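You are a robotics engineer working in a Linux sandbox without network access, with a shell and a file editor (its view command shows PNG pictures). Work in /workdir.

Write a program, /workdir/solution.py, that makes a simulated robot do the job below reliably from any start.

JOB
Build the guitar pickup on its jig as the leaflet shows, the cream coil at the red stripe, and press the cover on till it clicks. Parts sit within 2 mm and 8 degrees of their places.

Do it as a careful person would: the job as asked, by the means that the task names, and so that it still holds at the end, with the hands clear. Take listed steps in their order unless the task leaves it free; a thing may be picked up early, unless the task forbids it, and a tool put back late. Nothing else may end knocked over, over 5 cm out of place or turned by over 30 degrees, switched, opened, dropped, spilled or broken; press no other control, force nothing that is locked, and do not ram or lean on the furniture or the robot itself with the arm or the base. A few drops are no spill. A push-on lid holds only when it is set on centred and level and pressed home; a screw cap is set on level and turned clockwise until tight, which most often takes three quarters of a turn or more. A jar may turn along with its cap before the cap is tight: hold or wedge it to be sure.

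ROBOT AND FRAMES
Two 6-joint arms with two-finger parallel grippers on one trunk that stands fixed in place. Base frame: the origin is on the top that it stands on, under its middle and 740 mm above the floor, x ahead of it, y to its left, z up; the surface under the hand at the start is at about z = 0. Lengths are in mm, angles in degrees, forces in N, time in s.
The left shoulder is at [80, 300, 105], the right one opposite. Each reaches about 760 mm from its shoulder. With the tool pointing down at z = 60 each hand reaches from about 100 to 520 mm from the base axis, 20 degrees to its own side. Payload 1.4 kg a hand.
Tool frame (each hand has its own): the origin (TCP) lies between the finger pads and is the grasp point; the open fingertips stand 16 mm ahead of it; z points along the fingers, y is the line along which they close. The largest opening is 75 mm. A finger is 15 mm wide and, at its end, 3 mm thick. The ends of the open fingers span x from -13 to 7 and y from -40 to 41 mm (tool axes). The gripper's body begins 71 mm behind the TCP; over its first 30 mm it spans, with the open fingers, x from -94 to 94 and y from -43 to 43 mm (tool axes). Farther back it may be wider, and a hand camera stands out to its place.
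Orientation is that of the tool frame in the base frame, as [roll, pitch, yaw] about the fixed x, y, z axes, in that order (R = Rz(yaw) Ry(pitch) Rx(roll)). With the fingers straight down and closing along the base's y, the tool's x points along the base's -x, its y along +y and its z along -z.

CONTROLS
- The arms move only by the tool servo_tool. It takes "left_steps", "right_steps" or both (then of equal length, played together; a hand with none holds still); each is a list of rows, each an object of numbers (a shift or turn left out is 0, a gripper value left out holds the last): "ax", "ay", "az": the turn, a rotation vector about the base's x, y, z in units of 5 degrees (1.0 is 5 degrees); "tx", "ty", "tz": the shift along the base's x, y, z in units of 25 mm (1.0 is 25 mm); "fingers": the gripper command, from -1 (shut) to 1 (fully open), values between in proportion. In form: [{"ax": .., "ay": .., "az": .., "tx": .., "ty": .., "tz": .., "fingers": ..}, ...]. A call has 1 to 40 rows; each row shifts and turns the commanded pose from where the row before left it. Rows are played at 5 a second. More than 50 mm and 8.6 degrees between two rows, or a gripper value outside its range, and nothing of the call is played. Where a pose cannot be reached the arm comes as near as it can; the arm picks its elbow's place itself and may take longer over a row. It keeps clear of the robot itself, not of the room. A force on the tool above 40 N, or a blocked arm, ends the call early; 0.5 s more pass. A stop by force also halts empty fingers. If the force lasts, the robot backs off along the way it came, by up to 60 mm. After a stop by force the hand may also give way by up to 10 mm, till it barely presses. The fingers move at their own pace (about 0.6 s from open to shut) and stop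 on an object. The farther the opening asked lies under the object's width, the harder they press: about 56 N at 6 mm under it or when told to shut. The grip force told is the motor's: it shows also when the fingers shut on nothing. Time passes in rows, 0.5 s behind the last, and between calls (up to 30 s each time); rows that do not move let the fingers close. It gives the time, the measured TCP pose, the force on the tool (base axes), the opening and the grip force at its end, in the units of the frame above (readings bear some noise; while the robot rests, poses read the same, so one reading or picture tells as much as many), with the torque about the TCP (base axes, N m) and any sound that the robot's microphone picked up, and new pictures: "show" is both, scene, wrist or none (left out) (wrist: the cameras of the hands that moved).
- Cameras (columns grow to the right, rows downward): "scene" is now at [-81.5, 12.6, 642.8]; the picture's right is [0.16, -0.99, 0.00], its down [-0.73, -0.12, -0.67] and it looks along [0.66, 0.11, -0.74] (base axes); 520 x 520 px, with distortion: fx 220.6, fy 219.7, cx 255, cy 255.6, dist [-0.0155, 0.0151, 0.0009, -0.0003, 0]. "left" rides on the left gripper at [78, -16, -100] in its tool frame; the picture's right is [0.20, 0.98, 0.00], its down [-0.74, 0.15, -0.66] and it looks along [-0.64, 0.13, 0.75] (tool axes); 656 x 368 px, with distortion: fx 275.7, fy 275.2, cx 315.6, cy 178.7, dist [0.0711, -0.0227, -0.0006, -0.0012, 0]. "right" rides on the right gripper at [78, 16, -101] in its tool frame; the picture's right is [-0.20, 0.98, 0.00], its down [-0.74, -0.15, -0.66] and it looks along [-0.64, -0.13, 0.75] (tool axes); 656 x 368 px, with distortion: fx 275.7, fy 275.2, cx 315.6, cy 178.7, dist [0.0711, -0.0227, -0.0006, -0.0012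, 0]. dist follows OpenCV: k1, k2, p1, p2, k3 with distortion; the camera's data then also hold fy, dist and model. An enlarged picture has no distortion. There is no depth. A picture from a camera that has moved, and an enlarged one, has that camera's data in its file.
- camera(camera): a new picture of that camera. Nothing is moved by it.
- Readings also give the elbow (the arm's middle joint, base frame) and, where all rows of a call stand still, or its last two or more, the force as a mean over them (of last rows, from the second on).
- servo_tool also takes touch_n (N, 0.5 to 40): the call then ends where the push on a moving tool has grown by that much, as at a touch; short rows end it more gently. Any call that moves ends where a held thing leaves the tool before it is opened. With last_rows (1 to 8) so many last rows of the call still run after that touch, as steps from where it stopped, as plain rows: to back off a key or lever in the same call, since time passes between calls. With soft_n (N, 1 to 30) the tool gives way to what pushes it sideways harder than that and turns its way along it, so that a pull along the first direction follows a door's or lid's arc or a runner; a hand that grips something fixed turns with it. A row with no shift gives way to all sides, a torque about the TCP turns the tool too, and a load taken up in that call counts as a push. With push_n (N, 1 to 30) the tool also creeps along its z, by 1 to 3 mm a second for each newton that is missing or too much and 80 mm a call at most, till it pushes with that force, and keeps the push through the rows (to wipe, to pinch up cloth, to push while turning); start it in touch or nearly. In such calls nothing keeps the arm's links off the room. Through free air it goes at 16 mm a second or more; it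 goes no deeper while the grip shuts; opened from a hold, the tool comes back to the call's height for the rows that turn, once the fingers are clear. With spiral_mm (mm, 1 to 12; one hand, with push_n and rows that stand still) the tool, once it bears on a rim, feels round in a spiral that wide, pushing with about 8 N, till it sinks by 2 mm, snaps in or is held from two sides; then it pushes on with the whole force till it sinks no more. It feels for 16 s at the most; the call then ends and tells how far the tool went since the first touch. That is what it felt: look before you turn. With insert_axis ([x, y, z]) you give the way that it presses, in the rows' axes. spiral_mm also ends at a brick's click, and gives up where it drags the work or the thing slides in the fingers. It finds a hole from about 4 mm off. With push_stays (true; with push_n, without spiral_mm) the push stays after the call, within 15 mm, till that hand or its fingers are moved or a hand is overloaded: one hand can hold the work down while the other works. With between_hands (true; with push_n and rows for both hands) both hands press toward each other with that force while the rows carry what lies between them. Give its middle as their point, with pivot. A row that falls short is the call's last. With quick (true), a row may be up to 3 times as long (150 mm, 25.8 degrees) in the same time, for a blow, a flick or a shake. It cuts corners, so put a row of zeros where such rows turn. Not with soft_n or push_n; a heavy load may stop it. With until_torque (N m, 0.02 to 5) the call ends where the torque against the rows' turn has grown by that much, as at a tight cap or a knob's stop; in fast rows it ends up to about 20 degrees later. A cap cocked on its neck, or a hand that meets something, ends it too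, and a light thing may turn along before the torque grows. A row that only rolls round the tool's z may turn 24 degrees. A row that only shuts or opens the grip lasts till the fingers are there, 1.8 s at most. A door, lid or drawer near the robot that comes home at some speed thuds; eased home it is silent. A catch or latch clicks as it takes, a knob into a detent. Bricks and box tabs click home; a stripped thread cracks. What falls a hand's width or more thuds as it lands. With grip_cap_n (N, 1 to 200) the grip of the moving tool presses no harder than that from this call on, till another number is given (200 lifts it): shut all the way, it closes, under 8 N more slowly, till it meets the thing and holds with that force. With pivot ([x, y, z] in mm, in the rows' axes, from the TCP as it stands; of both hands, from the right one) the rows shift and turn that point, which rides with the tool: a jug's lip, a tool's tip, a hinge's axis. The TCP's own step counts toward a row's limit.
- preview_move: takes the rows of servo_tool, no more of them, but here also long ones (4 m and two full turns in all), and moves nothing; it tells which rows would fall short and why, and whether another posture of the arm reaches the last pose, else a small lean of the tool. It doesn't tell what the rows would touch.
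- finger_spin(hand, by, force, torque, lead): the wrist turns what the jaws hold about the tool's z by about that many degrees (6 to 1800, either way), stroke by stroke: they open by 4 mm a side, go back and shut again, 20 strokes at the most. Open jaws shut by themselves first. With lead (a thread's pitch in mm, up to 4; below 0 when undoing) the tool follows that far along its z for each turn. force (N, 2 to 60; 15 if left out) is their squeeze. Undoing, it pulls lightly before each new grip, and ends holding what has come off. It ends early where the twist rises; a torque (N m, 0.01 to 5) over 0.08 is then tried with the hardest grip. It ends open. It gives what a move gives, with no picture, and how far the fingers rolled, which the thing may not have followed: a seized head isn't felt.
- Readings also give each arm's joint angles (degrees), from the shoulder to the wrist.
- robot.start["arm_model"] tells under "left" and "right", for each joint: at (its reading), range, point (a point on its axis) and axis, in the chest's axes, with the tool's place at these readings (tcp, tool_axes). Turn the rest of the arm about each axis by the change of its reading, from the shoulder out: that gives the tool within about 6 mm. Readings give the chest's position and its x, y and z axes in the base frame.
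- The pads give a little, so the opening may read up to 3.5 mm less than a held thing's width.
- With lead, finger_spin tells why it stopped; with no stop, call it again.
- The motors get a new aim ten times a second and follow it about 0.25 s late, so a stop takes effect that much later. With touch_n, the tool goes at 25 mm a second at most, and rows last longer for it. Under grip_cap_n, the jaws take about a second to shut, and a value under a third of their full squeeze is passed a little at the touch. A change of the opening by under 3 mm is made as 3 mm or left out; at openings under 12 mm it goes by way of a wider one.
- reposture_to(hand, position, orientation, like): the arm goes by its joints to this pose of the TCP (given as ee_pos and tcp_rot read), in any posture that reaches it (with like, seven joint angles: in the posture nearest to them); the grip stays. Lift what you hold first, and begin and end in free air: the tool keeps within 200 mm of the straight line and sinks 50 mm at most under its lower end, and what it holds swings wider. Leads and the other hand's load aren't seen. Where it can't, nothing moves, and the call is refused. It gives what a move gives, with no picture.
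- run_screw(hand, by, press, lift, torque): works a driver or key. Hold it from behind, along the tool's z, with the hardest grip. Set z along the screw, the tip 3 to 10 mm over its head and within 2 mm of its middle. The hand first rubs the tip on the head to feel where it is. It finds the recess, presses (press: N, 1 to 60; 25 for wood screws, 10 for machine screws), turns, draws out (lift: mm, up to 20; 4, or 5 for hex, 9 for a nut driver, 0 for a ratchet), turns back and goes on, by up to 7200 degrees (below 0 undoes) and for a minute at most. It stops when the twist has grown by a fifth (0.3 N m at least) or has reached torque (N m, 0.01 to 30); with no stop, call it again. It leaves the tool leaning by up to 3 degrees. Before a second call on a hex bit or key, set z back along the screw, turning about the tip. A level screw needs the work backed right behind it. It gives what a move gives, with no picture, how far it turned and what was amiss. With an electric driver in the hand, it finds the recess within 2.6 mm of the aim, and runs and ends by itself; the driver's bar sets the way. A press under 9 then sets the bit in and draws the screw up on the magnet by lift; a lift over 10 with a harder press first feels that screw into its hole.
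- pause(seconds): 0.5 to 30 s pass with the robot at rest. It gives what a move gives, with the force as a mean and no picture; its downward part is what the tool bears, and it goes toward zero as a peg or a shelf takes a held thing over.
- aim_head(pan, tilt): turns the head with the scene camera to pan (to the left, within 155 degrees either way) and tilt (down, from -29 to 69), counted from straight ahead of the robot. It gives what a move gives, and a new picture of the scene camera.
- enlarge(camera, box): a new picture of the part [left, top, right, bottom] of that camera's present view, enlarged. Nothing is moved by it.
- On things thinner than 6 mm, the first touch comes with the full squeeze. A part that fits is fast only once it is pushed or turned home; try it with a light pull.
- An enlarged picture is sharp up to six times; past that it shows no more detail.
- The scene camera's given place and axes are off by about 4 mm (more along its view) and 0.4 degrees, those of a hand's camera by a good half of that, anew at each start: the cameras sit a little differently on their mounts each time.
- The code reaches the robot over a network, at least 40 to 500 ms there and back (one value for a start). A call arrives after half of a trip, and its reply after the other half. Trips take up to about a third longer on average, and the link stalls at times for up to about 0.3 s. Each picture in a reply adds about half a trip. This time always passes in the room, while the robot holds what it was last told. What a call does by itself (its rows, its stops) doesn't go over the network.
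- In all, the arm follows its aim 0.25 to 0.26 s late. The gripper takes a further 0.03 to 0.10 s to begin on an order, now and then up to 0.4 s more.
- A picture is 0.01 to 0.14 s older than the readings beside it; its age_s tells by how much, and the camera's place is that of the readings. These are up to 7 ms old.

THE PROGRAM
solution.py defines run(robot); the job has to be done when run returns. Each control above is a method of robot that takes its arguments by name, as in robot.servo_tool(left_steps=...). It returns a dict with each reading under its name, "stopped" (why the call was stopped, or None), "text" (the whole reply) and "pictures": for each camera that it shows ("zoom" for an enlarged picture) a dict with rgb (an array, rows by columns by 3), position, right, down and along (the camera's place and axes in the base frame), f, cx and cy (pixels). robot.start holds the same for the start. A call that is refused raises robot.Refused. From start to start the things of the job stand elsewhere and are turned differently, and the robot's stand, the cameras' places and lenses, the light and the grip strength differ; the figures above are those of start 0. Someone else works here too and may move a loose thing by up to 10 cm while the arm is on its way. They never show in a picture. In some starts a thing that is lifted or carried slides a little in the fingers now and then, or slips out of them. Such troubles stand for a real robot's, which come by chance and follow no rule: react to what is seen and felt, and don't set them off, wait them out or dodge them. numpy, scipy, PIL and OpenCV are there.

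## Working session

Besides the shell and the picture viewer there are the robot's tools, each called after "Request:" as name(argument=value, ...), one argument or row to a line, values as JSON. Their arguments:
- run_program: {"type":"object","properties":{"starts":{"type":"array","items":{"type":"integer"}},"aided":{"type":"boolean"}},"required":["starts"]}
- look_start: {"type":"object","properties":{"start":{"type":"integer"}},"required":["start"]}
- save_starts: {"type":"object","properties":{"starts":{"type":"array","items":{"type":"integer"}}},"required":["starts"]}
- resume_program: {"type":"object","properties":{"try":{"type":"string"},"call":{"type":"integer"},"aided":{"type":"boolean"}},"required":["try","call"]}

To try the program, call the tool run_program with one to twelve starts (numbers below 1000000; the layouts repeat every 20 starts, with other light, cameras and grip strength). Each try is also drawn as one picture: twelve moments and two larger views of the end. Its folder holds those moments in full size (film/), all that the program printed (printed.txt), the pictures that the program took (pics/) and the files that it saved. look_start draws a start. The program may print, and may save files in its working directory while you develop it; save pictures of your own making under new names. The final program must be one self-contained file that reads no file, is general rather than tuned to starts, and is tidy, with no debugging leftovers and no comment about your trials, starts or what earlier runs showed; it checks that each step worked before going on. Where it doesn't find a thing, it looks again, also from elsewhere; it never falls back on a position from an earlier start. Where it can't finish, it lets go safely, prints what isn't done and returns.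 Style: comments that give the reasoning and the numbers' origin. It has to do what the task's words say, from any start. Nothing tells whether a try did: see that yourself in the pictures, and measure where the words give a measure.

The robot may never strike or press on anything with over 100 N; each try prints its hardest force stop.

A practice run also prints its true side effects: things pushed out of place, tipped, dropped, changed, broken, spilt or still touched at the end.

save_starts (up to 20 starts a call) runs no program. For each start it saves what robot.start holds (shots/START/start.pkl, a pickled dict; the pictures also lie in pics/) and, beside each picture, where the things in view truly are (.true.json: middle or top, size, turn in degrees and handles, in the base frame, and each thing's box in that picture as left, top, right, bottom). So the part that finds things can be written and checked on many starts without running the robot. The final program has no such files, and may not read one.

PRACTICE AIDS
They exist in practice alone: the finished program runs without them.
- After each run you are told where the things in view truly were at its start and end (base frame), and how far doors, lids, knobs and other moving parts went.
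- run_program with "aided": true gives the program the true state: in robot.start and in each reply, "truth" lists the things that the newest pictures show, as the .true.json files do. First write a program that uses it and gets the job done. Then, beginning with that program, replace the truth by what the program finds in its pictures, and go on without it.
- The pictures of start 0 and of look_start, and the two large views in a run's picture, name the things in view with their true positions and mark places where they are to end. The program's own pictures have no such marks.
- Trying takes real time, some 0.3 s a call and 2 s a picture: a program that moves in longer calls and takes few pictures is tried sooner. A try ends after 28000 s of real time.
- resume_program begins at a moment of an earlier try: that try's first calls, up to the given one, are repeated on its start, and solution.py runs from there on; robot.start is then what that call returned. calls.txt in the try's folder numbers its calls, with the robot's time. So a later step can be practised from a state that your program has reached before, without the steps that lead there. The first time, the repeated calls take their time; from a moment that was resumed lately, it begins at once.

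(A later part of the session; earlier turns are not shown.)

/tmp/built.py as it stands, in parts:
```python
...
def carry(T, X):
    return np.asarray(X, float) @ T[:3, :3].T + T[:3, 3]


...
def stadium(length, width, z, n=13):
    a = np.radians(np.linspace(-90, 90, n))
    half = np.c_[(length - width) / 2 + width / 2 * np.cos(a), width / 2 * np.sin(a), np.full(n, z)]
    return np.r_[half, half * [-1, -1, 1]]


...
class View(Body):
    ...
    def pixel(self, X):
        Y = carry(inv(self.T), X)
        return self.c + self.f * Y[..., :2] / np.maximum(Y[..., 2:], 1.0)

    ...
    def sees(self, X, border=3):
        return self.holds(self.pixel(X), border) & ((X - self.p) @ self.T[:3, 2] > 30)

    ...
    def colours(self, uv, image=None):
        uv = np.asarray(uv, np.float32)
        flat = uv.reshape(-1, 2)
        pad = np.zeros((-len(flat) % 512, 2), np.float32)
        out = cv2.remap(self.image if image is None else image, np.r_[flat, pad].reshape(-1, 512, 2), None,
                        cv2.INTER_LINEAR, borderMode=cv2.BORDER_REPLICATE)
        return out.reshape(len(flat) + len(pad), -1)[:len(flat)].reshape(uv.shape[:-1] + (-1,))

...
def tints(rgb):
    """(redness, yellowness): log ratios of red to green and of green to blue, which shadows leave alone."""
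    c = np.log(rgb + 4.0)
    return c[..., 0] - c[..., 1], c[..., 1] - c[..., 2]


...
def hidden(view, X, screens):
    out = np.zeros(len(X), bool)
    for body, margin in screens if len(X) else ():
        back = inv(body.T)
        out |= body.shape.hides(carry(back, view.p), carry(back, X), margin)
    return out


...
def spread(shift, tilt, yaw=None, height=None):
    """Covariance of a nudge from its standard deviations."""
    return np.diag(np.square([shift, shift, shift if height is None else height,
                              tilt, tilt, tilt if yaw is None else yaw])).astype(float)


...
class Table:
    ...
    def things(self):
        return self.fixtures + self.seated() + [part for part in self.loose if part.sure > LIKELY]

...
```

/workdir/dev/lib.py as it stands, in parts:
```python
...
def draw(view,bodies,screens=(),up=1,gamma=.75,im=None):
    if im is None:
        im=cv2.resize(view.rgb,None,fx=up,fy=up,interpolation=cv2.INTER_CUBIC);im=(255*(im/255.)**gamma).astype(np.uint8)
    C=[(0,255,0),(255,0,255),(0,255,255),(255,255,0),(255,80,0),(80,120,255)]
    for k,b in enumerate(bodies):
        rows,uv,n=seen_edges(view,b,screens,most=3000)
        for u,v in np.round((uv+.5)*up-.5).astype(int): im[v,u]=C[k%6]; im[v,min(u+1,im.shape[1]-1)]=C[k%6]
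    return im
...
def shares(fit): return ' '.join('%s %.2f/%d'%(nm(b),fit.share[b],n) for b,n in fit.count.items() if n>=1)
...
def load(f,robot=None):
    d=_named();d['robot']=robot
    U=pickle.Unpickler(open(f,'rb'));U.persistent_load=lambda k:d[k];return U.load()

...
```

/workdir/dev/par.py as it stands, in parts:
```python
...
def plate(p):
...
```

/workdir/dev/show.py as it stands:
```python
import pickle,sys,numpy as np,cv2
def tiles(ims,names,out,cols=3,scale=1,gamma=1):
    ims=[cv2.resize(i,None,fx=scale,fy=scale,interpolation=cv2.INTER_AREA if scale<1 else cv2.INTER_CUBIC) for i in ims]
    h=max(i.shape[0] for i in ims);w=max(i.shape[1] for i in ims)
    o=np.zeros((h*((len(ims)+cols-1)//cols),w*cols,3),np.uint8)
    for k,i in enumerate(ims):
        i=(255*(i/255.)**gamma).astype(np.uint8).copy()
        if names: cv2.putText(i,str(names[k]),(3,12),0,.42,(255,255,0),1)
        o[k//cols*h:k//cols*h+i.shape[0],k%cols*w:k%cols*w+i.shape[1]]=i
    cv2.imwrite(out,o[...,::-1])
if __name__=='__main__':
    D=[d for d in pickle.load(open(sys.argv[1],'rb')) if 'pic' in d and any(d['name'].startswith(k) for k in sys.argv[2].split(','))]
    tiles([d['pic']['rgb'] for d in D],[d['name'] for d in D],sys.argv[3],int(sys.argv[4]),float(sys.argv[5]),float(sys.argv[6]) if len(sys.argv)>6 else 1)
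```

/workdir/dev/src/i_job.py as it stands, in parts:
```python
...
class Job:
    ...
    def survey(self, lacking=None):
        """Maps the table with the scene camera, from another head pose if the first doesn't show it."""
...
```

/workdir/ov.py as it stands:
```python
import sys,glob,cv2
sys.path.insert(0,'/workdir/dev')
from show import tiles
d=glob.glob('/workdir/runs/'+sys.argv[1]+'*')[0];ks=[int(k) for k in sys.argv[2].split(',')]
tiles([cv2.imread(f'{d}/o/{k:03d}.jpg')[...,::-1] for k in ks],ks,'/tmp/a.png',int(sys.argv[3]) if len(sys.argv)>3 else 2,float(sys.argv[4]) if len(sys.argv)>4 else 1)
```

```bash
cd /workdir; cat dev/ed.py; cat dev/t_bias.py; cat dev/dev_solution.py; cat dev/build.py; cat dev/head.txt; cat ev.sh lg.sh; ls dev; ls runs | tail -20
```

```text
def sub(f,a,b,n=1):
    p='/workdir/dev/src/'+f+'.py';s=open(p).read()
    assert s.count(a)>=1,(f,a[:60],'missing')
    assert n==0 or s.count(a)==n,(f,a[:60],s.count(a))
    open(p,'w').write(s.replace(a,b))
def between(f,a,b,new):
    p='/workdir/dev/src/'+f+'.py';s=open(p).read()
    i=s.index(a);j=s.index(b,i) if b else len(s)
    open(p,'w').write(s[:i]+new+s[j:])
import sys; sys.path.insert(0,'/workdir/dev')
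import os; os.environ['NOSNAP']='1'
from lib import *
import lib; lib.log=lambda *a:0
for f in sorted(glob.glob('/workdir/runs/0[23][089]*/o/*placed.pkl')):
    try: job,arm,part,seat=load(f)
    except Exception as e: continue
    if part.kind is not BOBBIN: continue
    jig=job.table.fixtures[0];plate=job.table.seats[0].part;B=inv(jig.T);v=job.view
    sc=[s for s in job.screens if s[0] is not part]
    fit=Fit({part:spread(1,1,1,1)},[(v,part,sc)],(5,4,3,2.5,2));a=carry(B,part.p)
    part.T=seat.T
    fit2=Fit({part:spread(1,.1,1,.01)},[(v,part,sc)],(5,4,3,2.5,2));b=carry(B,part.p)
    print(f[14:25],arm.hand[0],seat.colour,'plate',carry(B,plate.p),'coil',a,'%.2f'%fit.share[part],'z fixed',b,'%.2f'%fit2.share[part],'eye',unit(carry(B,v.p)-a))
import sys, signal; sys.path.insert(0,'/workdir/dev')
import lib
def run(robot):
    def bark(*a): raise lib.Watchdog('ALARM')
    try: signal.signal(signal.SIGALRM, bark); signal.alarm(lib.LIMIT+120)
    except Exception as e: lib.log('no alarm', e)
    try: lib.run(robot)
    except lib.Watchdog as w:
        import traceback; lib.log('WATCHDOG', w, traceback.format_exc()[-900:])
    except Exception:
        import traceback; lib.log('CRASH', traceback.format_exc()); raise
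import glob,re,sys
out=[open('/workdir/dev/head.txt').read().rstrip()]
for f in sorted(glob.glob('/workdir/dev/src/*.py')):
    out.append('\n'.join(l for l in open(f).read().rstrip().split('\n') if not l.endswith('#D')))
s=out[0]+'\n'+'\n\n\n'.join(out[1:])+'\n'
assert not re.search(r'\b(log|snap|dump|save|freeze)\(',s.replace('np.log(','')),re.findall(r'.*\b(?:log|snap|dump|save|freeze)\(.*',s)
compile(s,'solution.py','exec')
open(sys.argv[1] if len(sys.argv)>1 else '/workdir/solution.py','w').write(s);print(s.count('\n'),'lines')
"""Builds a guitar pickup on its jig, in the leaflet's order: baseplate, magnet, two spacers, the cream coil at the
red stripe and the black one, six silver poles in the cream coil, six gold ones in the black, and the cover.

The scene camera maps the table by fitting edge models of the parts to its pictures. The arms' readings are
millimetres and degrees off, so the hand's camera finds the hand's true pose from the jig and the boards before
each fine move. Each part is looked at before it is taken, in the fingers and in its place; when a step fails, the
table is mapped anew and the step is tried again.
"""
#!/bin/bash
# events of a run
./lg.sh $1 '^   \(nudge\|error\|look\|held\|bias\|slid\)\|snap\|^  \(link\|closed\|found\)\|^fixtures\|^ *locate' | cut -c1-${2:-170}
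#!/bin/bash
# lg.sh run [grep -v pattern]
cat /workdir/runs/$1/log.txt | grep -v "${2:-zzzz}" | sed 's/np.float64//g; s/  */ /g; s/\[ /[/g; s/ \]/]/g; s/0\.\([] ]\)/0\1/g' | awk '/^ snap/{printf " #%s",$2;next}{printf "\n%s",$0}'; echo
__pycache__
an1.py
an2.py
build.py
dev_solution.py
ed.py
f1.py
head.txt
k0.py
kin0.py
lib.py
m0.py
old_view.py
p_poles.py
par.py
plot.py
show.py
src
t_bias.py
t_col.py
t_crop.py
t_find.py
t_loc.py
t_map.py
t_odd.py
t_odd2.py
t_pole.py
t_self.py
t_self2.py
025_start1
025_start2
025_start3
025_start6
026_start2
027_start2
028_start0
028_start2
028_start4
028_start6
029_start11
029_start16
029_start19
029_start6
030_start1
030_start16
030_start19
030_start2
030_start3
030_start8
```

```bash
cd /workdir; cat dev/lib.py; grep -h filling runs/030*/printed.txt | sort -k3 -n | awk '{print $2,$3,$4}' | tr '\n' ';'
```

```text
import glob,os,pickle,json,time,sys
os.environ.setdefault('OMP_NUM_THREADS','1');os.environ.setdefault('OPENBLAS_NUM_THREADS','1')
_d=os.path.dirname(os.path.abspath(__file__))
for _f in sorted(glob.glob(_d+'/src/*.py')): exec(compile(open(_f).read(),_f,'exec'))
cv2.setNumThreads(1)
np.set_printoptions(precision=2,suppress=True,linewidth=170)
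sys.path.insert(0,_d)
from show import tiles
def loadpic(f):
    p=json.load(open(f[:-4]+'.json'));p['rgb']=cv2.imread(f)[...,::-1];return p
def draw(view,bodies,screens=(),up=1,gamma=.75,im=None):
    if im is None:
        im=cv2.resize(view.rgb,None,fx=up,fy=up,interpolation=cv2.INTER_CUBIC);im=(255*(im/255.)**gamma).astype(np.uint8)
    C=[(0,255,0),(255,0,255),(0,255,255),(255,255,0),(255,80,0),(80,120,255)]
    for k,b in enumerate(bodies):
        rows,uv,n=seen_edges(view,b,screens,most=3000)
        for u,v in np.round((uv+.5)*up-.5).astype(int): im[v,u]=C[k%6]; im[v,min(u+1,im.shape[1]-1)]=C[k%6]
    return im
def rd(S,h): return pose(Rotation.from_euler('xyz',S[h+'_tcp_rot'],degrees=True).as_matrix(),S[h+'_ee_pos'])
_log=[None,0]
def log(*a):
    if _log[0] is None: _log[0]=open('log.txt','w')
    print(*a,file=_log[0],flush=True)
def shares(fit): return ' '.join('%s %.2f/%d'%(nm(b),fit.share[b],n) for b,n in fit.count.items() if n>=1)
def nm(b): return [k for k,v in globals().items() if isinstance(v,Kind) and v is getattr(b,'kind',0)][0].lower() if hasattr(b,'kind') else 'finger'
def freeze(job,*rest):
    import io;f=io.BytesIO();save((job,)+rest,f,job.robot);return f.getvalue()
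def snap(view,bodies,screens,state=None,fit=None):
    if not os.environ.get('NOSNAP'):
        os.makedirs('o',exist_ok=True);_log[1]+=1
        cv2.imwrite('o/%03d.jpg'%_log[1],draw(view,bodies,screens)[...,::-1],[1,92]);log('      snap',_log[1])
        if state and (sum(fit.share[b]*n for b,n in fit.count.items())<.5*sum(fit.count.values())) and len(glob.glob('o/*.pkl'))<70: open('o/%03d.pkl'%_log[1],'wb').write(state)
def from_truth(start,jig_xy):
    L=json.load(open(glob.glob(f'/workdir/runs/00[34]_start{start}/truth.json')[0]));out=[Thing(JIG,at(*jig_xy,0,-90),steady=True),Thing(POLE_BOARD,at(jig_xy[0]+5,jig_xy[1]-205,0,-90),steady=True)]
    for t in L:
        n=t['name'];c=t['centre']
        for key,kind in (('baseplate',BASEPLATE),('magnet',MAGNET),('spacer',SPACER),('bobbin',BOBBIN),('cover',COVER),('pole',POLE),('coil parts',COIL_BOARD)):
            if key in n:
                T=at(*c,t['yaw'])
                if kind is POLE and t['tilt']>80: T=T@pose(turn([90,0,0]));T[2,3]=14.4 if c[2]>8 else 2.4
                if kind is COIL_BOARD: T[2,3]=0
                if kind is BOBBIN: T[2,3]=17.5 if c[2]>12 else 5.5
                out.append(Thing(kind,T,n.split()[0] if kind in(BOBBIN,POLE) else None,kind is COIL_BOARD))
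    return out
LIMIT=1500
class Watchdog(BaseException): pass
class Counting:
    def __init__(s,r): s.t0=time.time();s.r=r;s.n=0;s.start=r.start;s.Refused=r.Refused;s.t=0
    def __getattr__(s,k):
        def f(**a):
            if s.n>1800 or time.time()-s.t0>LIMIT: raise Watchdog('WATCHDOG %d calls %d s'%(s.n,time.time()-s.t0))
            s.n+=1;r=getattr(s.r,k)(**a);s.t=r.get('t',s.t);s.last=r;return r
        return f
def _named():
    d={k:v for k,v in globals().items() if isinstance(v,(Kind,))}
    d.update({k+'.shape':v.shape for k,v in list(d.items())});d.update({'F%d'%k:f for k,f in enumerate(FINGERS)});d['PALM']=PALM;return d
def save(obj,f,robot):
    ids={id(v):k for k,v in _named().items()};ids[id(robot) if robot is not None else 0]="robot"
    P=pickle.Pickler(open(f,'wb') if isinstance(f,str) else f);P.persistent_id=lambda o:ids.get(id(o));P.dump(obj)
def load(f,robot=None):
    d=_named();d['robot']=robot
    U=pickle.Unpickler(open(f,'rb'));U.persistent_load=lambda k:d[k];return U.load()

def _vget(s): return {k:v for k,v in s.__dict__.items() if k not in('image','maps')}
def _vset(s,d): s.__dict__.update(d);s.image=cv2.GaussianBlur(s.rgb.astype(np.float32),(0,0),.7)
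View.__getstate__=_vget;View.__setstate__=_vset
def survey_data(s):
    d=pickle.load(open(glob.glob(f'/workdir/runs/02[34]_start{s}/survey.pkl')[0],'rb'))
    return View(d['scene']),[View(p) for p in d['tiles']],d['truth']
def dump(name,job,*rest):
    if not os.environ.get('NOSNAP'):
        os.makedirs('o',exist_ok=True);open('o/%03d_%s.pkl'%(_log[1],name),'wb').write(freeze(job,*rest))
Relief.__getstate__=lambda s:{'z':__import__('zlib').compress(s.heights.tobytes(),1),'shape':s.heights.shape}
def _rset(s,d): s.heights=d['heights'] if 'heights' in d else np.frombuffer(__import__('zlib').decompress(d['z']),np.float32).reshape(d['shape']).copy()
Relief.__setstate__=_rset
def note_band(arm,q,dq,brief,lead,learn):
    with open('bands.txt','a') as f: f.write(json.dumps([arm.hand,bool(learn),arm.held is not None]+[np.round(x,3).tolist() for x in(q,dq,brief*1.,lead,arm.q-q,arm.T[:3,3])])+'\n')
```

```bash
cd /workdir; grep -h filling runs/*/log.txt | awk '{print $2,$3,$4}' | sort -k2 -n | tr '\n' ';'; echo; ./lg.sh 030_start8 '^   nudge' | grep -n -B8 -A6 'other coil' | cut -c1-200; python3 dev/t_bias.py
```

```text
0.10 0.12 0.57;0.10 0.12 0.60;0.10 0.12 0.61;0.10 0.12 0.67;0.10 0.12 0.71;0.11 0.12 0.65;0.12 0.12 0.59;0.13 0.12 0.68;0.12 0.14 0.87;0.15 0.14 0.48;0.11 0.16 0.69;0.17 0.17 0.48;0.12 0.19 0.83;0.15 0.20 0.66;0.17 0.21 0.59;0.17 0.22 0.51;0.17 0.23 0.59;0.18 0.24 0.69;0.25 0.94 0.63;0.59 1.05 0.13;0.53 1.28 0.17;0.38 1.32 0.33;0.38 1.38 0.36;0.37 1.39 0.33;0.38 1.39 0.33;0.40 1.39 0.35;0.40 1.41 0.33;0.40 1.42 0.28;0.36 1.43 0.28;0.41 1.46 0.31;0.37 1.47 0.32;0.40 1.52 0.30;0.42 1.52 0.28;0.43 1.52 0.31;0.43 1.53 0.30;0.45 1.53 0.44;0.41 1.56 0.29;
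247- look 280 dbias [-0.2 0.37 -0.48 0.32 -0.02 -0.01] coil_board 0.88/61 bobbin 0.79/319 sd [0.11 0.17 0.32] #66
248- error [-0.6 -0.08 1.35 1.36 0.01] h -0.7 miss 0.32
249- closed 65.5 66.7
250- look 200 dbias [0.03 0.04 -0.02 0 0.02 0.01] coil_board 0.85/29 bobbin 0.81/299 sd [0.13 0.17 0.23] #67
251- link [0.49 -0.11 -0.8 -1.55 1. 0.01] 0.81
252- held [0.06 -0.01 0.12 0.14 0.26 -0.02] 0.75 299
253- look 0 dbias [0.25 -0.44 0.45 0.37 0.14 -0.08] jig 0.80/222 pole_board 0.91/109 coil_board 0.77/298 baseplate 0.68/202 sd [0.16 0.16 0.14]
254- bias left [44. 1. 112. 48. 99. 37.] [-0.33 -0.81 1.1 -0.3 0.57 3.92] #68
255:TROUBLE this is the other coil call 165
256-== 4 cream coil try 1 call 165 t 217.9 cpu 36
257-ASIDE [210 80 8.66] [0 -0.37 0.93]
258- held [0 0.01 -0.03 -0.14 -0.14 0.07] 0.67 299
259- look 0 dbias [0.03 -0.12 0.07 -0 0.39 0.1] jig 0.69/73 pole_board 0.91/385 coil_board 0.78/304 baseplate 0.62/81 cover 0.67/285 sd [0.14 0.18 0.15]
260- bias left [46. -4. 115. 54. 86. 41.] [-0.3 -0.93 1.17 -0.3 0.96 4.02] #69
261- error [-23.49 17.05 3.9 5.72 0.31] h 74.8 miss 14.51
028_start0/ l cream plate [-0.38  1.16 33.28] coil [-0.59 -8.68 45.43] 0.92 z fixed [-0.67 -8.27 44.68] 0.77 eye [ 0.11 -0.53  0.84]
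028_start0/ l black plate [-0.41  1.3  33.29] coil [-0.58  9.44 45.14] 0.94 z fixed [-0.63  9.7  44.69] 0.86 eye [ 0.11 -0.48  0.87]
028_start2/ l cream plate [-0.31  1.02 33.24] coil [-0.12 -8.77 45.38] 0.93 z fixed [-0.16 -8.41 44.66] 0.78 eye [ 0.07 -0.52  0.85]
028_start4/ l cream plate [-0.25  1.13 33.3 ] coil [-0.31 -8.85 45.49] 0.92 z fixed [-0.41 -8.42 44.68] 0.78 eye [ 0.07 -0.51  0.86]
028_start4/ l black plate [-0.11  1.09 33.35] coil [ 0.04  9.64 45.24] 0.93 z fixed [-0.    9.95 44.76] 0.85 eye [ 0.08 -0.54  0.84]
028_start6/ r cream plate [ 0.09  0.48 33.17] coil [ 0.56 -8.85 45.03] 0.84 z fixed [ 0.34 -8.76 44.61] 0.81 eye [ 0.48 -0.13  0.87]
028_start6/ r black plate [ 0.32  0.61 33.23] coil [ 0.36  9.06 45.02] 0.95 z fixed [ 0.41  9.36 44.59] 0.76 eye [-0.09 -0.63  0.77]
030_start1/ r cream plate [-0.24  0.82 33.23] coil [-0.34 -9.13 45.35] 0.90 z fixed [-0.29 -8.79 44.62] 0.75 eye [-0.06 -0.49  0.87]
030_start1/ l black plate [-0.31  0.17 33.24] coil [-0.4   9.25 44.94] 0.83 z fixed [-0.44  9.57 44.67] 0.78 eye [ 0.1  -0.71  0.69]
030_start16 l cream plate [-0.25  1.01 33.27] coil [-0.4  -8.61 45.32] 0.94 z fixed [-0.45 -8.29 44.68] 0.82 eye [ 0.08 -0.51  0.86]
030_start19 r cream plate [ 0.35  0.53 33.23] coil [ 0.74 -9.34 45.46] 0.92 z fixed [ 0.84 -8.87 44.63] 0.75 eye [-0.07 -0.52  0.85]
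030_start19 r black plate [ 0.35  1.12 33.31] coil [ 0.41  9.53 45.24] 0.92 z fixed [ 0.48  9.87 44.7 ] 0.82 eye [-0.08 -0.54  0.84]
030_start2/ l cream plate [-0.32  0.38 33.24] coil [-0.6  -8.87 45.52] 0.93 z fixed [-0.66 -8.35 44.62] 0.74 eye [ 0.07 -0.54  0.84]
030_start3/ r cream plate [ 0.38  0.73 33.25] coil [ 0.27 -8.64 45.43] 0.95 z fixed [ 0.34 -8.23 44.66] 0.80 eye [-0.1  -0.51  0.85]
030_start8/ l cream plate [-0.29  1.08 33.14] coil [-0.27 -8.93 45.19] 0.89 z fixed [-0.32 -8.62 44.57] 0.76 eye [ 0.08 -0.52  0.85]
030_start8/ l black plate [-0.54  1.11 33.16] coil [-0.52  9.42 45.05] 0.92 z fixed [-0.54  9.74 44.52] 0.82 eye [ 0.07 -0.51  0.86]
```

```bash
cd /workdir; ls runs/030_start1 | grep -v '^s[0-9]'; ls runs/030_start1/film runs/030_start1/pics | head -30; cat runs/030_start1/printed.txt; ls runs/030_start1/film/*.json 2>/dev/null | head; rm -f /tmp/a.png; python3 ov.py 030_start8 67,68 2 1
```

```text
bands.txt
calls.txt
film
film.png
log.txt
o
pics
printed.txt
solution.py
runs/030_start1/film:
00_0s.png
01_48s.png
02_82s.png
03_112s.png
04_163s.png
05_203s.png
06_276s.png
07_350s.png
08_488s.png
09_592s.png
10_771s.png
11_843s.png

runs/030_start1/pics:
000_left.json
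000_left.png
000_right.json
000_right.png
000_scene.json
000_scene.png
001_zoom.json
001_zoom.png
002_zoom.json
002_zoom.png
006_scene.json
006_scene.png
007_zoom.json
007_zoom.png
008_zoom.json
The pickup is built.
```

View /tmp/a.png

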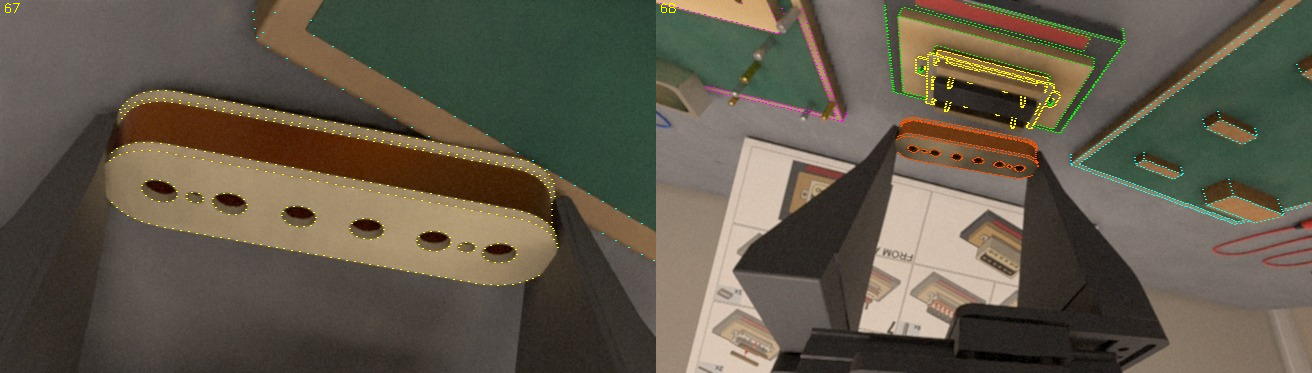

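```bash
cd /workdir; cat > dev/t_coil.py <<'E'
import sys; sys.path.insert(0,'/workdir/dev')
import os; os.environ['NOSNAP']='1'
from lib import *
import lib; lib.log=lambda *a:0
out=[]
def meas(view,thing,screens,tag):
    X=carry(thing.T,stadium(60, 11.5, 5.6 * np.sign((view.p - thing.p) @ thing.T[:3, 2])))
    ok=~hidden(view,X,[s for s in screens if s[0] is not thing])&view.sees(X)
    if ok.sum()<8: return
    rgb=np.median(view.colours(view.pixel(X[ok])),axis=0);a,b=tints(rgb)
    out.append((thing.colour,round(float(rgb.mean()/np.percentile(view.image[::8, ::8].mean(2), 92)),2),round(float(a),2),round(float(b),2),int(rgb.mean()),tag))
for f in sorted(glob.glob('/workdir/runs/0[23][089]*/o/*survey.pkl')):
    try: job,wide,top=load(f)
    except Exception as e: continue
    for t in job.table.things():
        if t.kind is BOBBIN and t.colour: meas(top,t,(),'S'+f[14:25])
for f in sorted(glob.glob('/workdir/runs/0[23][089]*/s[4-9]_0.pkl')+glob.glob('/workdir/runs/0[23][089]*/o/[0-9][0-9][0-9].pkl')+glob.glob('/workdir/runs/0[23][089]*/o/*placed.pkl')):
    try: job=load(f)
    except Exception as e: continue
    job=job[0] if isinstance(job,tuple) else job
    if job.view is None: continue
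    for t in job.table.things():
        if t.kind is BOBBIN and t.colour and t.checked: meas(job.view,t,job.screens,'W'+f[14:25])
for c in('cream','black'):
  for w in 'SW':
    A=np.array([o[1:5] for o in out if o[0]==c and o[5][0]==w]);print(c,w,len(A));print(np.percentile(A,[0,2,10,50,90,98,100],axis=0).T)
E
timeout 500 python3 dev/t_coil.py
```

```text
Traceback (most recent call last):
  File "/workdir/dev/t_coil.py", line 21, in <module>
    if job.view is None: continue
       ^^^^^^^^
AttributeError: 'Job' object has no attribute 'view'
```

```bash
cd /workdir; sed -i "s/if job.view is None: continue/if getattr(job,'view',None) is None or not hasattr(job,'screens'): continue/" dev/t_coil.py; timeout 500 python3 dev/t_coil.py
```

```text
cream S 69
[[  0.32   0.52   0.66   0.89   1.63   1.64   1.64]
 [ -0.41   0.07   0.07   0.13   0.25   0.49   0.49]
 [  0.03   0.03   0.04   0.3    0.34   0.46   0.47]
 [ 52.    85.56 102.   143.   218.   223.   223.  ]]
cream W 118
[[  0.31   0.81   0.87   1.02   1.13   1.18   1.34]
 [ -0.37   0.07   0.14   0.17   0.22   0.22   0.22]
 [  0.23   0.27   0.3    0.34   0.41   0.44   0.45]
 [ 31.    72.78 115.   157.5  183.3  195.94 217.  ]]
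black S 56
[[  0.22   0.23   0.29   0.33   0.42   0.74   0.83]
 [  0.07   0.07   0.08   0.1    0.16   0.25   0.36]
 [  0.04   0.04   0.05   0.09   0.14   0.29   0.36]
 [ 33.    34.    39.    50.    64.5  101.   127.  ]]
black W 86
[[ 0.09  0.12  0.17  0.2   0.29  0.7   0.76]
 [ 0.03  0.04  0.08  0.14  0.19  0.21  0.22]
 [-0.01 -0.    0.09  0.13  0.23  0.24  0.28]
 [ 7.   12.2  22.5  30.   38.   80.   86.  ]]
```

```bash
cd /workdir; cat >> dev/t_coil.py <<'E'
print(sorted(set(o for o in out if o[5][0]=='W' and (o[0]=='cream' and (o[1]<.8 or o[3]<.28) or o[0]=='black' and (o[1]>.3 or o[3]>.22)))))
print(sorted(set(o for o in out if o[5][0]=='S' and (o[0]=='cream' and (o[1]<.7 or o[3]<.22) or o[0]=='black' and (o[1]>.4 or o[3]>.22)))))
E
timeout 500 python3 dev/t_coil.py | tail -2
```

```text
[('black', 0.16, 0.16, 0.23, 30, 'W030_start1/'), ('black', 0.19, 0.2, 0.25, 30, 'W030_start1/'), ('black', 0.2, 0.19, 0.28, 28, 'W030_start1/'), ('black', 0.21, 0.19, 0.23, 34, 'W030_start1/'), ('black', 0.22, 0.19, 0.24, 32, 'W030_start1/'), ('black', 0.31, 0.1, 0.07, 57, 'W028_start6/'), ('black', 0.43, 0.2, 0.24, 78, 'W030_start1/'), ('black', 0.44, 0.12, 0.16, 80, 'W030_start19'), ('black', 0.68, 0.07, 0.03, 80, 'W030_start3/'), ('black', 0.7, 0.03, -0.01, 79, 'W030_start3/'), ('black', 0.7, 0.04, -0.01, 78, 'W030_start3/'), ('black', 0.76, 0.04, 0.0, 86, 'W030_start3/'), ('cream', 0.31, -0.37, 0.33, 31, 'W030_start2/'), ('cream', 0.65, 0.14, 0.23, 119, 'W030_start19'), ('cream', 1.03, 0.05, 0.27, 190, 'W030_start16'), ('cream', 1.17, 0.11, 0.26, 217, 'W028_start6/')]
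[('black', 0.31, 0.2, 0.28, 52, 'S030_start1/'), ('black', 0.43, 0.07, 0.06, 68, 'S028_start2/'), ('black', 0.5, 0.36, 0.29, 81, 'S030_start2/'), ('black', 0.51, 0.08, 0.07, 82, 'S030_start2/'), ('black', 0.52, 0.07, 0.04, 83, 'S030_start2/'), ('black', 0.77, 0.26, 0.36, 103, 'S030_start8/'), ('black', 0.83, 0.07, 0.04, 127, 'S030_start3/'), ('cream', 0.32, -0.41, 0.27, 52, 'S030_start2/'), ('cream', 0.47, 0.4, 0.45, 78, 'S030_start1/'), ('cream', 0.62, 0.48, 0.46, 100, 'S028_start2/'), ('cream', 0.62, 0.49, 0.46, 100, 'S028_start2/'), ('cream', 0.62, 0.49, 0.47, 99, 'S028_start2/'), ('cream', 0.66, 0.07, 0.03, 102, 'S030_start3/'), ('cream', 0.66, 0.07, 0.03, 103, 'S030_start3/'), ('cream', 0.66, 0.08, 0.04, 101, 'S030_start3/'), ('cream', 0.67, 0.07, 0.03, 102, 'S030_start3/'), ('cream', 0.67, 0.08, 0.04, 102, 'S030_start3/'), ('cream', 0.68, 0.16, 0.04, 105, 'S030_start3/')]
```

```bash
cd /workdir; cat > dev/t_bias2.py <<'E'
import sys; sys.path.insert(0,'/workdir/dev')
import os; os.environ['NOSNAP']='1'
from lib import *
import lib; lib.log=lambda *a:0
R={}
for f in sorted(glob.glob('/workdir/runs/0[23][089]*/o/*placed.pkl')):
    try: job,arm,part,seat=load(f)
    except Exception as e: continue
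    if part.kind is POLE: continue
    jig=job.table.fixtures[0];plate=job.table.seats[0].part or part;v=job.view
    if not hasattr(job,'screens'): continue
    sc=job.screens
    p0=carry(inv(jig.T),plate.p)
    # camera from the jig alone
    fit=Fit({arm:spread(1.5,.5)},[(v,jig,sc)],(4,3,2.5,2));B=inv(jig.T);sd=np.sqrt(np.diag(fit.cov[arm]))[:3]
    fit=Fit({plate:spread(1,.1,1,1.5)},[(v,plate,sc)],(5,4,3,2.5,2));a=carry(B,plate.p);s=fit.share[plate];n=fit.count[plate]
    fit2=Fit({part:spread(1,.3,1,1.5)},[(v,part,sc)],(5,4,3,2.5,2));b=carry(B,part.p)
    R.setdefault(seat.name,[]).append(' '.join(map(str,(f[14:25],arm.hand[0],'was',p0,'plate',a,'%.2f/%d'%(s,n),'part',b,'%.2f'%fit2.share[part]))))
for k,v in R.items():
    print(k);print('\n'.join(v[:9]))
E
timeout 500 python3 dev/t_bias2.py
```

```text
baseplate
028_start0/ l was [ 0.   0.  33.2] plate [-0.18 -0.25 33.  ] 0.72/272 part [-0.2  -0.26 33.04] 0.72
028_start2/ l was [ 0.  -0.  33.2] plate [-0.18  0.27 33.06] 0.76/264 part [-0.21  0.27 33.12] 0.77
028_start4/ l was [-0.   0.  33.2] plate [-0.47  0.05 33.4 ] 0.75/280 part [-0.5   0.05 33.45] 0.75
028_start6/ l was [ 0.  -0.  33.2] plate [-0.05  0.24 33.18] 0.70/277 part [-0.08  0.24 33.21] 0.69
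030_start1/ l was [ 0.   0.  33.2] plate [-0.16  0.06 32.99] 0.66/284 part [-0.13  0.07 32.93] 0.66
030_start16 l was [ 0.   0.  33.2] plate [ 0.41  0.27 33.18] 0.74/281 part [ 0.41  0.27 33.18] 0.74
030_start19 l was [-0.  -0.  33.2] plate [-0.13  0.11 33.15] 0.71/274 part [-0.17  0.11 33.2 ] 0.71
030_start2/ l was [ 0.   0.  33.2] plate [-0.32  0.32 33.3 ] 0.72/287 part [-0.34  0.32 33.33] 0.72
030_start3/ l was [-0.   0.  33.2] plate [ 0.27  0.44 33.14] 0.66/283 part [ 0.31  0.44 33.08] 0.65
magnet
028_start0/ l was [-0.31 -0.07 33.17] plate [-0.41 -0.14 33.35] 0.73/249 part [-0.55 -0.   35.97] 0.82
028_start2/ l was [-0.4   0.34 33.26] plate [-0.47  0.34 33.39] 0.74/239 part [-0.88  0.43 36.35] 0.60
028_start4/ l was [-0.39  0.41 33.26] plate [-0.36  0.44 33.16] 0.68/245 part [-0.24  0.5  36.08] 0.88
028_start6/ r was [-0.12  0.23 33.22] plate [-0.05  0.22 33.23] 0.74/245 part [ 0.24  0.03 36.2 ] 0.89
030_start1/ l was [-0.29  0.02 33.1 ] plate [-0.3  -0.02 33.09] 0.70/273 part [-0.42  0.21 35.58] 0.84
030_start16 l was [-0.2   0.12 33.25] plate [-0.39  0.09 33.3 ] 0.71/271 part [-0.37  0.34 36.14] 0.79
030_start19 r was [-0.15 -0.24 33.18] plate [-0.38 -0.28 33.07] 0.76/263 part [-0.27 -0.48 35.89] 0.91
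030_start2/ l was [-0.31  0.33 33.25] plate [-0.28  0.32 33.24] 0.75/266 part [-0.07  0.54 36.03] 0.83
030_start3/ l was [ 0.32  0.52 33.18] plate [ 0.21  0.44 33.33] 0.74/261 part [ 0.41  0.7  36.3 ] 0.80
spacer
028_start0/ l was [-0.24 -0.35 33.18] plate [-0.28 -0.4  33.29] 0.75/216 part [-0.31 14.09 36.02] 0.83
028_start0/ l was [-0.26  0.47 33.15] plate [-0.27  0.55 33.05] 0.74/212 part [ -0.64 -13.82  36.18] 0.92
028_start2/ l was [-0.33 -0.34 33.27] plate [-0.37 -0.41 33.39] 0.78/221 part [-0.61 14.43 36.23] 0.53
028_start2/ l was [-0.23  0.49 33.19] plate [-0.2   0.61 33.03] 0.68/203 part [ -0.46 -13.81  36.2 ] 0.93
028_start4/ l was [-0.3  -0.15 33.26] plate [-0.33 -0.2  33.29] 0.78/215 part [-0.02 14.53 36.54] 0.93
028_start4/ l was [-0.25  0.47 33.24] plate [-0.23  0.53 33.12] 0.73/207 part [ -0.57 -13.89  36.47] 0.81
028_start6/ r was [-0.2  -0.35 33.24] plate [-0.1  -0.41 33.34] 0.77/223 part [ 0.13 13.95 35.93] 0.93
028_start6/ r was [-0.16  0.54 33.19] plate [-0.13  0.69 32.95] 0.63/214 part [ -0.05 -13.85  36.26] 0.85
030_start1/ l was [-0.26 -0.32 33.09] plate [-0.31 -0.38 33.13] 0.74/231 part [-0.18 14.15 35.89] 0.85
cream coil
028_start0/ l was [-0.38  1.16 33.28] plate [-0.37  1.03 33.49] 0.42/145 part [-0.53 -8.62 45.39] 0.93
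028_start2/ l was [-0.31  1.02 33.24] plate [-0.25  0.88 33.64] 0.46/141 part [-0.12 -8.71 45.43] 0.92
028_start4/ l was [-0.25  1.13 33.3 ] plate [-0.2   0.93 33.67] 0.38/143 part [-0.24 -8.83 45.49] 0.92
028_start6/ r was [ 0.09  0.48 33.17] plate [ 0.22  0.44 33.25] 0.68/167 part [ 0.68 -8.88 45.09] 0.83
030_start1/ r was [-0.24  0.82 33.23] plate [-0.26  0.67 33.59] 0.42/157 part [-0.39 -9.07 45.4 ] 0.91
030_start16 l was [-0.25  1.01 33.27] plate [-0.26  0.88 33.68] 0.44/144 part [-0.45 -8.65 45.45] 0.94
030_start19 r was [ 0.35  0.53 33.23] plate [ 0.37  0.25 33.74] 0.53/156 part [ 0.76 -9.37 45.46] 0.92
030_start2/ l was [-0.32  0.38 33.24] plate [-0.29  0.31 33.48] 0.72/154 part [-0.58 -8.92 44.14] 0.43
030_start3/ r was [ 0.38  0.73 33.25] plate [ 0.26  0.2  33.72] 0.76/161 part [ 0.3  -8.71 45.5 ] 0.95
black coil
028_start0/ l was [-0.41  1.3  33.29] plate [-0.37  1.27 33.37] 0.53/105 part [-0.54  9.42 45.18] 0.93
028_start4/ l was [-0.11  1.09 33.35] plate [-0.02  0.93 33.84] 0.39/107 part [ 0.1   9.69 45.24] 0.93
028_start6/ r was [ 0.32  0.61 33.23] plate [ 0.32  0.16 33.87] 0.45/122 part [ 0.34  8.86 45.26] 0.93
030_start1/ l was [-0.31  0.17 33.24] plate [-0.28  0.03 33.43] 0.62/126 part [-0.38  9.2  44.99] 0.79
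030_start19 r was [ 0.35  1.12 33.31] plate [ 0.31  1.06 33.51] 0.50/106 part [ 0.37  9.54 45.26] 0.92
030_start8/ l was [-0.54  1.11 33.16] plate [-0.53  1.08 33.28] 0.48/107 part [-0.5   9.38 45.16] 0.92
```

```bash
cd /workdir; ./lg.sh 030_start1 '^   nudge\|^   held' | awk '/== 4 cream coil try 0/,/== 5/' | cut -c1-170 | head -70; ls runs/030_start1/o | grep pkl | tr '\n' ' '
```

```text
== 4 cream coil try 0 call 117 t 162.9 cpu 32
grip bobbin [224.27 152.74 17.54] [0 -0 1.] True left cost 0.0 66.7 73.7 tool [-0.29 0.96 0 -0 0 -1.]
 look 0 dbias [-0.56 0.28 0.06 -1. -0.51 -0.45] jig 0.72/195 coil_board 0.80/288 baseplate 0.56/208 bobbin 0.40/30 bobbin 0.67/306 sd [0.24 0.26 0.25]
 bias left [35. -22. 128. 54. 90 49.] [-1.68 1.15 0.11 0.43 0.14 0.98] #47
 look 280 dbias [-0.07 0.01 0.08 -0.13 -0.12 -0.22] coil_board 0.80/163 bobbin 0.64/314 sd [0.27 0.26 0.32] #48
 found bobbin [-0.15 -0.33 0.29 0.14 -0.4 0.03] 0.64
 error [-24.48 13.4 3.32 5.21 0.62] h 70.6 miss 31.01
 error [3.55 -3.45 -0.05 -1.23 0.39] h 26.0 miss 5.50
 error [0.72 -0.82 0.66 -0.71 0.41] h 26.3 miss 1.23
 look 280 dbias [-0.05 -0.01 -0.25 0.1 0.28 -0.02] coil_board 0.77/122 bobbin 0.73/315 sd [0.2 0.2 0.22] #49
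 error [-0.48 -1.06 0.15 -0.6 0.29] h 27.4 miss 1.30
 error [0.82 -1.39 0.24 -0.92 0.25] h 17.0 miss 1.80
 look 280 dbias [-0.01 -0 -0.11 0.09 0.07 0] coil_board 0.75/101 bobbin 0.78/315 sd [0.18 0.19 0.19] #50
 error [0.48 -1.49 0 -0.9 0.2] h 17.2 miss 1.74
 error [-0.7 -0.38 0.33 -0.68 0.28] h 17.4 miss 0.90
 look 280 dbias [-0.03 0.06 -0.03 0.01 0.03 0.01] coil_board 0.77/101 bobbin 0.77/315 sd [0.17 0.18 0.18] #51
 error [-0.59 -0.62 0.14 -0.7 0.15] h 17.3 miss 0.95
 look 280 dbias [0.07 -0.05 -0.16 0.04 0.03 0.05] coil_board 0.73/76 bobbin 0.82/315 sd [0.16 0.15 0.17] #52
 error [-0.98 -0.49 0.11 -0.69 0.04] h 0.8 miss 0.44
 closed 65.3 66.7
 look 200 dbias [-0.01 -0.01 0.02 0.01 0 -0] coil_board 0.63/35 bobbin 0.88/296 sd [0.17 0.19 0.18] #53
 link [1.04 -0.22 0.83 0.03 -0.72 -0.05] 0.88
 slid? [-0.4 0.06 0.46 0.04 1.08 0.06] 0.64 296
 look 0 dbias [0.68 -0.26 0.11 0.88 0.28 0.76] jig 0.75/174 pole_board 0.91/175 coil_board 0.76/352 baseplate 0.60/175 cover 0.73/300 sd [0.17 0.16 0.12]
 bias left [50 28. 75. 70 89. 48.] [-1.11 0.88 -0.23 1.43 0.71 1.57] #54
 error [6.95 -2.49 -0.27 -0.49 -0.33] h 35.9 miss 14.77
 error [0.76 -1.08 -0.66 0.84 0.06] h 21.6 miss 2.63
 error [-0.78 -0.27 -0.35 1. -0.06] h 17.1 miss 1.66
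 look 200 dbias [0.07 -0.08 0.02 -0.09 0.08 -0.1] jig 0.55/144 baseplate 0.37/166 sd [0.2 0.17 0.17] #55
 error [-0.19 0.08 -0.39 1.78 0.15] h 17.4 miss 1.40
 error [-0.16 -1.25 0.11 0.69 0.18] h 13.6 miss 2.54
 look 200 dbias [-0.05 -0.01 0.04 -0 0.02 -0.01] jig 0.55/145 baseplate 0.35/132 sd [0.2 0.17 0.16] #56
 error [0.07 -1.54 -0 0.75 0.15] h 13.4 miss 3.10
 error [-0.57 0.44 0.65 0.68 0.14] h 13.5 miss 1.45
 look 200 dbias [0.05 -0.04 0.08 -0.1 -0.02 0.01] jig 0.58/146 baseplate 0.39/137 sd [0.21 0.18 0.16] #57
 error [-0.01 0.82 0.66 0.7 0.14] h 13.5 miss 1.65
 error [-0.29 0.17 0.51 0.84 0.24] h 13.0 miss 0.76
 look 200 dbias [-0.04 -0.03 0.05 -0.07 0 0.01] jig 0.60/144 baseplate 0.45/136 sd [0.21 0.19 0.16] #58
 error [-0.34 0.09 0.52 0.95 -0.05] h 13.4 miss 0.84
 look 200 dbias [-0.03 -0.04 -0.16 0.1 0.03 0.02] jig 0.57/142 baseplate 0.47/108 sd [0.18 0.18 0.17] #59
 error [0.18 -0.46 -0.13 0.2 -0.06] h 5.4 miss 0.49
NOT IN
 error [-0.49 0.51 0.33 0.63 -0.05] h 15.1 miss 1.41
 look 200 dbias [0.01 0.15 -0.04 0.12 -0.06 0.02] jig 0.67/146 baseplate 0.43/136 sd [0.21 0.2 0.16] #60
 error [-0.35 0.14 0.28 0.66 -0.13] h 14.1 miss 0.76
 look 200 dbias [-0.06 -0.04 -0.1 0.08 0 0.02] jig 0.65/141 baseplate 0.48/109 sd [0.17 0.17 0.16] #61
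 error [-0.06 -0.05 -0.18 0.05 -0.14] h 5.4 miss 0.19
NOT IN
 error [-0.85 0.98 0.47 0.5 -0.14] h 16.5 miss 2.60
 look 200 dbias [-0.04 0.09 -0.04 0.04 -0.04 -0.04] jig 0.75/144 baseplate 0.41/152 sd [0.2 0.19 0.17] #62
 error [-0.82 0.78 0.46 0.57 -0.15] h 16.0 miss 2.27
 error [-0.68 -0.17 0.4 0.45 -0.18] h 15.7 miss 1.41
 look 200 dbias [0.02 0.13 -0.17 0.09 -0.04 -0.03] jig 0.75/144 baseplate 0.44/144 sd [0.21 0.2 0.16] #63
 error [-0.3 0.18 0.33 0.42 -0.19] h 15.6 miss 0.73
 look 200 dbias [-0.01 0.01 -0.14 0.09 0.02 0.02] jig 0.72/138 baseplate 0.45/109 sd [0.17 0.2 0.17] #64
 error [0.35 -0.43 -0.39 -0.26 -0.18] h 5.3 miss 0.57
NOT IN
TROUBLE the part does not go in call 158
== 4 cream coil try 1 call 158 t 214.5 cpu 36
ASIDE [210 -20 5.82] [0 0 1.]
 slid? [0.04 0.01 -0.06 -0.29 2.12 -0.22] 0.67 297
 look 0 dbias [-0.28 -0.39 1.27 -0.59 0.01 -0.37] jig 0.75/52 pole_board 0.90/402 coil_board 0.68/274 baseplate 0.55/197 cover 0.77/298 sd [0.15 0.19 0.18]
 bias left [60 13. 97. 56. 89. 57.] [-1.46 0.62 0.58 1.11 0.72 1.13] #65
 error [0.97 -5.42 -0.54 -0.93 0.29] h 72.3 miss 2.75
 error [0.5 -0 0.91 -0.86 0.17] h 13.0 miss 0.42
 slid? [0.13 -0.03 -0.31 -0.1 1.52 -0.13] 0.65 296
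 look 0 dbias [-0.08 0.14 -0.26 0.09 0.19 0] jig 0.57/124 pole_board 0.86/209 coil_board 0.77/149 baseplate 0.57/196 cover 0.89/49 sd [0.14 0.2 0.17]
 bias left [60 23. 97. 55. 88. 57.] [-1.54 0.76 0.32 1.19 0.91 1.14] #66
 error [-0.69 -0.07 0.81 -0.54 0.04] h 13.5 miss 0.35
fixtures jig 0.78/226 pole_board 0.89/446 coil_board 0.76/364 [0 0 -4.18 -0.17 0.25 0]
000_survey.pkl 013_placed.pkl 023_placed.pkl 034_placed.pkl 045_placed.pkl 055.pkl 056.pkl 057.pkl 066_survey.pkl 069_astray.pkl 081_placed.pkl 093_placed.pkl 096_inspect.pkl 106_placed.pkl 109_inspect.pkl 125_placed.pkl 128_inspect.pkl 137_placed.pkl 140_inspect.pkl 151_placed.pkl 154_inspect.pkl 157_inspect.pkl 163.pkl 173_placed.pkl 174_survey.pkl 177_inspect.pkl 180_inspect.pkl 192_placed.pkl 195_inspect.pkl 205_placed.pkl 208_inspect.pkl 218_placed.pkl 221_inspect.pkl 230_placed.pkl 233_inspect.pkl 245_placed.pkl 248_inspect.pkl 258_placed.pkl 261_inspect.pkl 272_placed.pkl 
```

```bash
cd /workdir; cat > dev/t_v.py <<'E'
import sys; sys.path.insert(0,'/workdir/dev')
import os; os.environ['NOSNAP']='1'
from lib import *
import lib; lib.log=lambda *a:0
job,arm,v,near,sought=load(sys.argv[1])
jig=job.table.fixtures[0];plate=job.table.seats[0].part;sc=job.screens
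fit=Fit({arm:arm.J@arm.doubt@arm.J.T,plate:plate.cov},[(v,jig,sc),(v,plate,sc)],(8,5,3.5,2.5,2,2))
print(shares(fit),carry(inv(jig.T),plate.p))
a=draw(v,[],up=2);b=draw(v,[jig,plate],sc,up=2)
cv2.imwrite('/tmp/a.png',np.vstack([a,b])[...,::-1])
E
rm -f /tmp/a.png; python3 dev/t_v.py runs/030_start1/o/057.pkl
```

```text
jig 0.57/146 baseplate 0.40/142 [-0.24  0.67 33.13]
```

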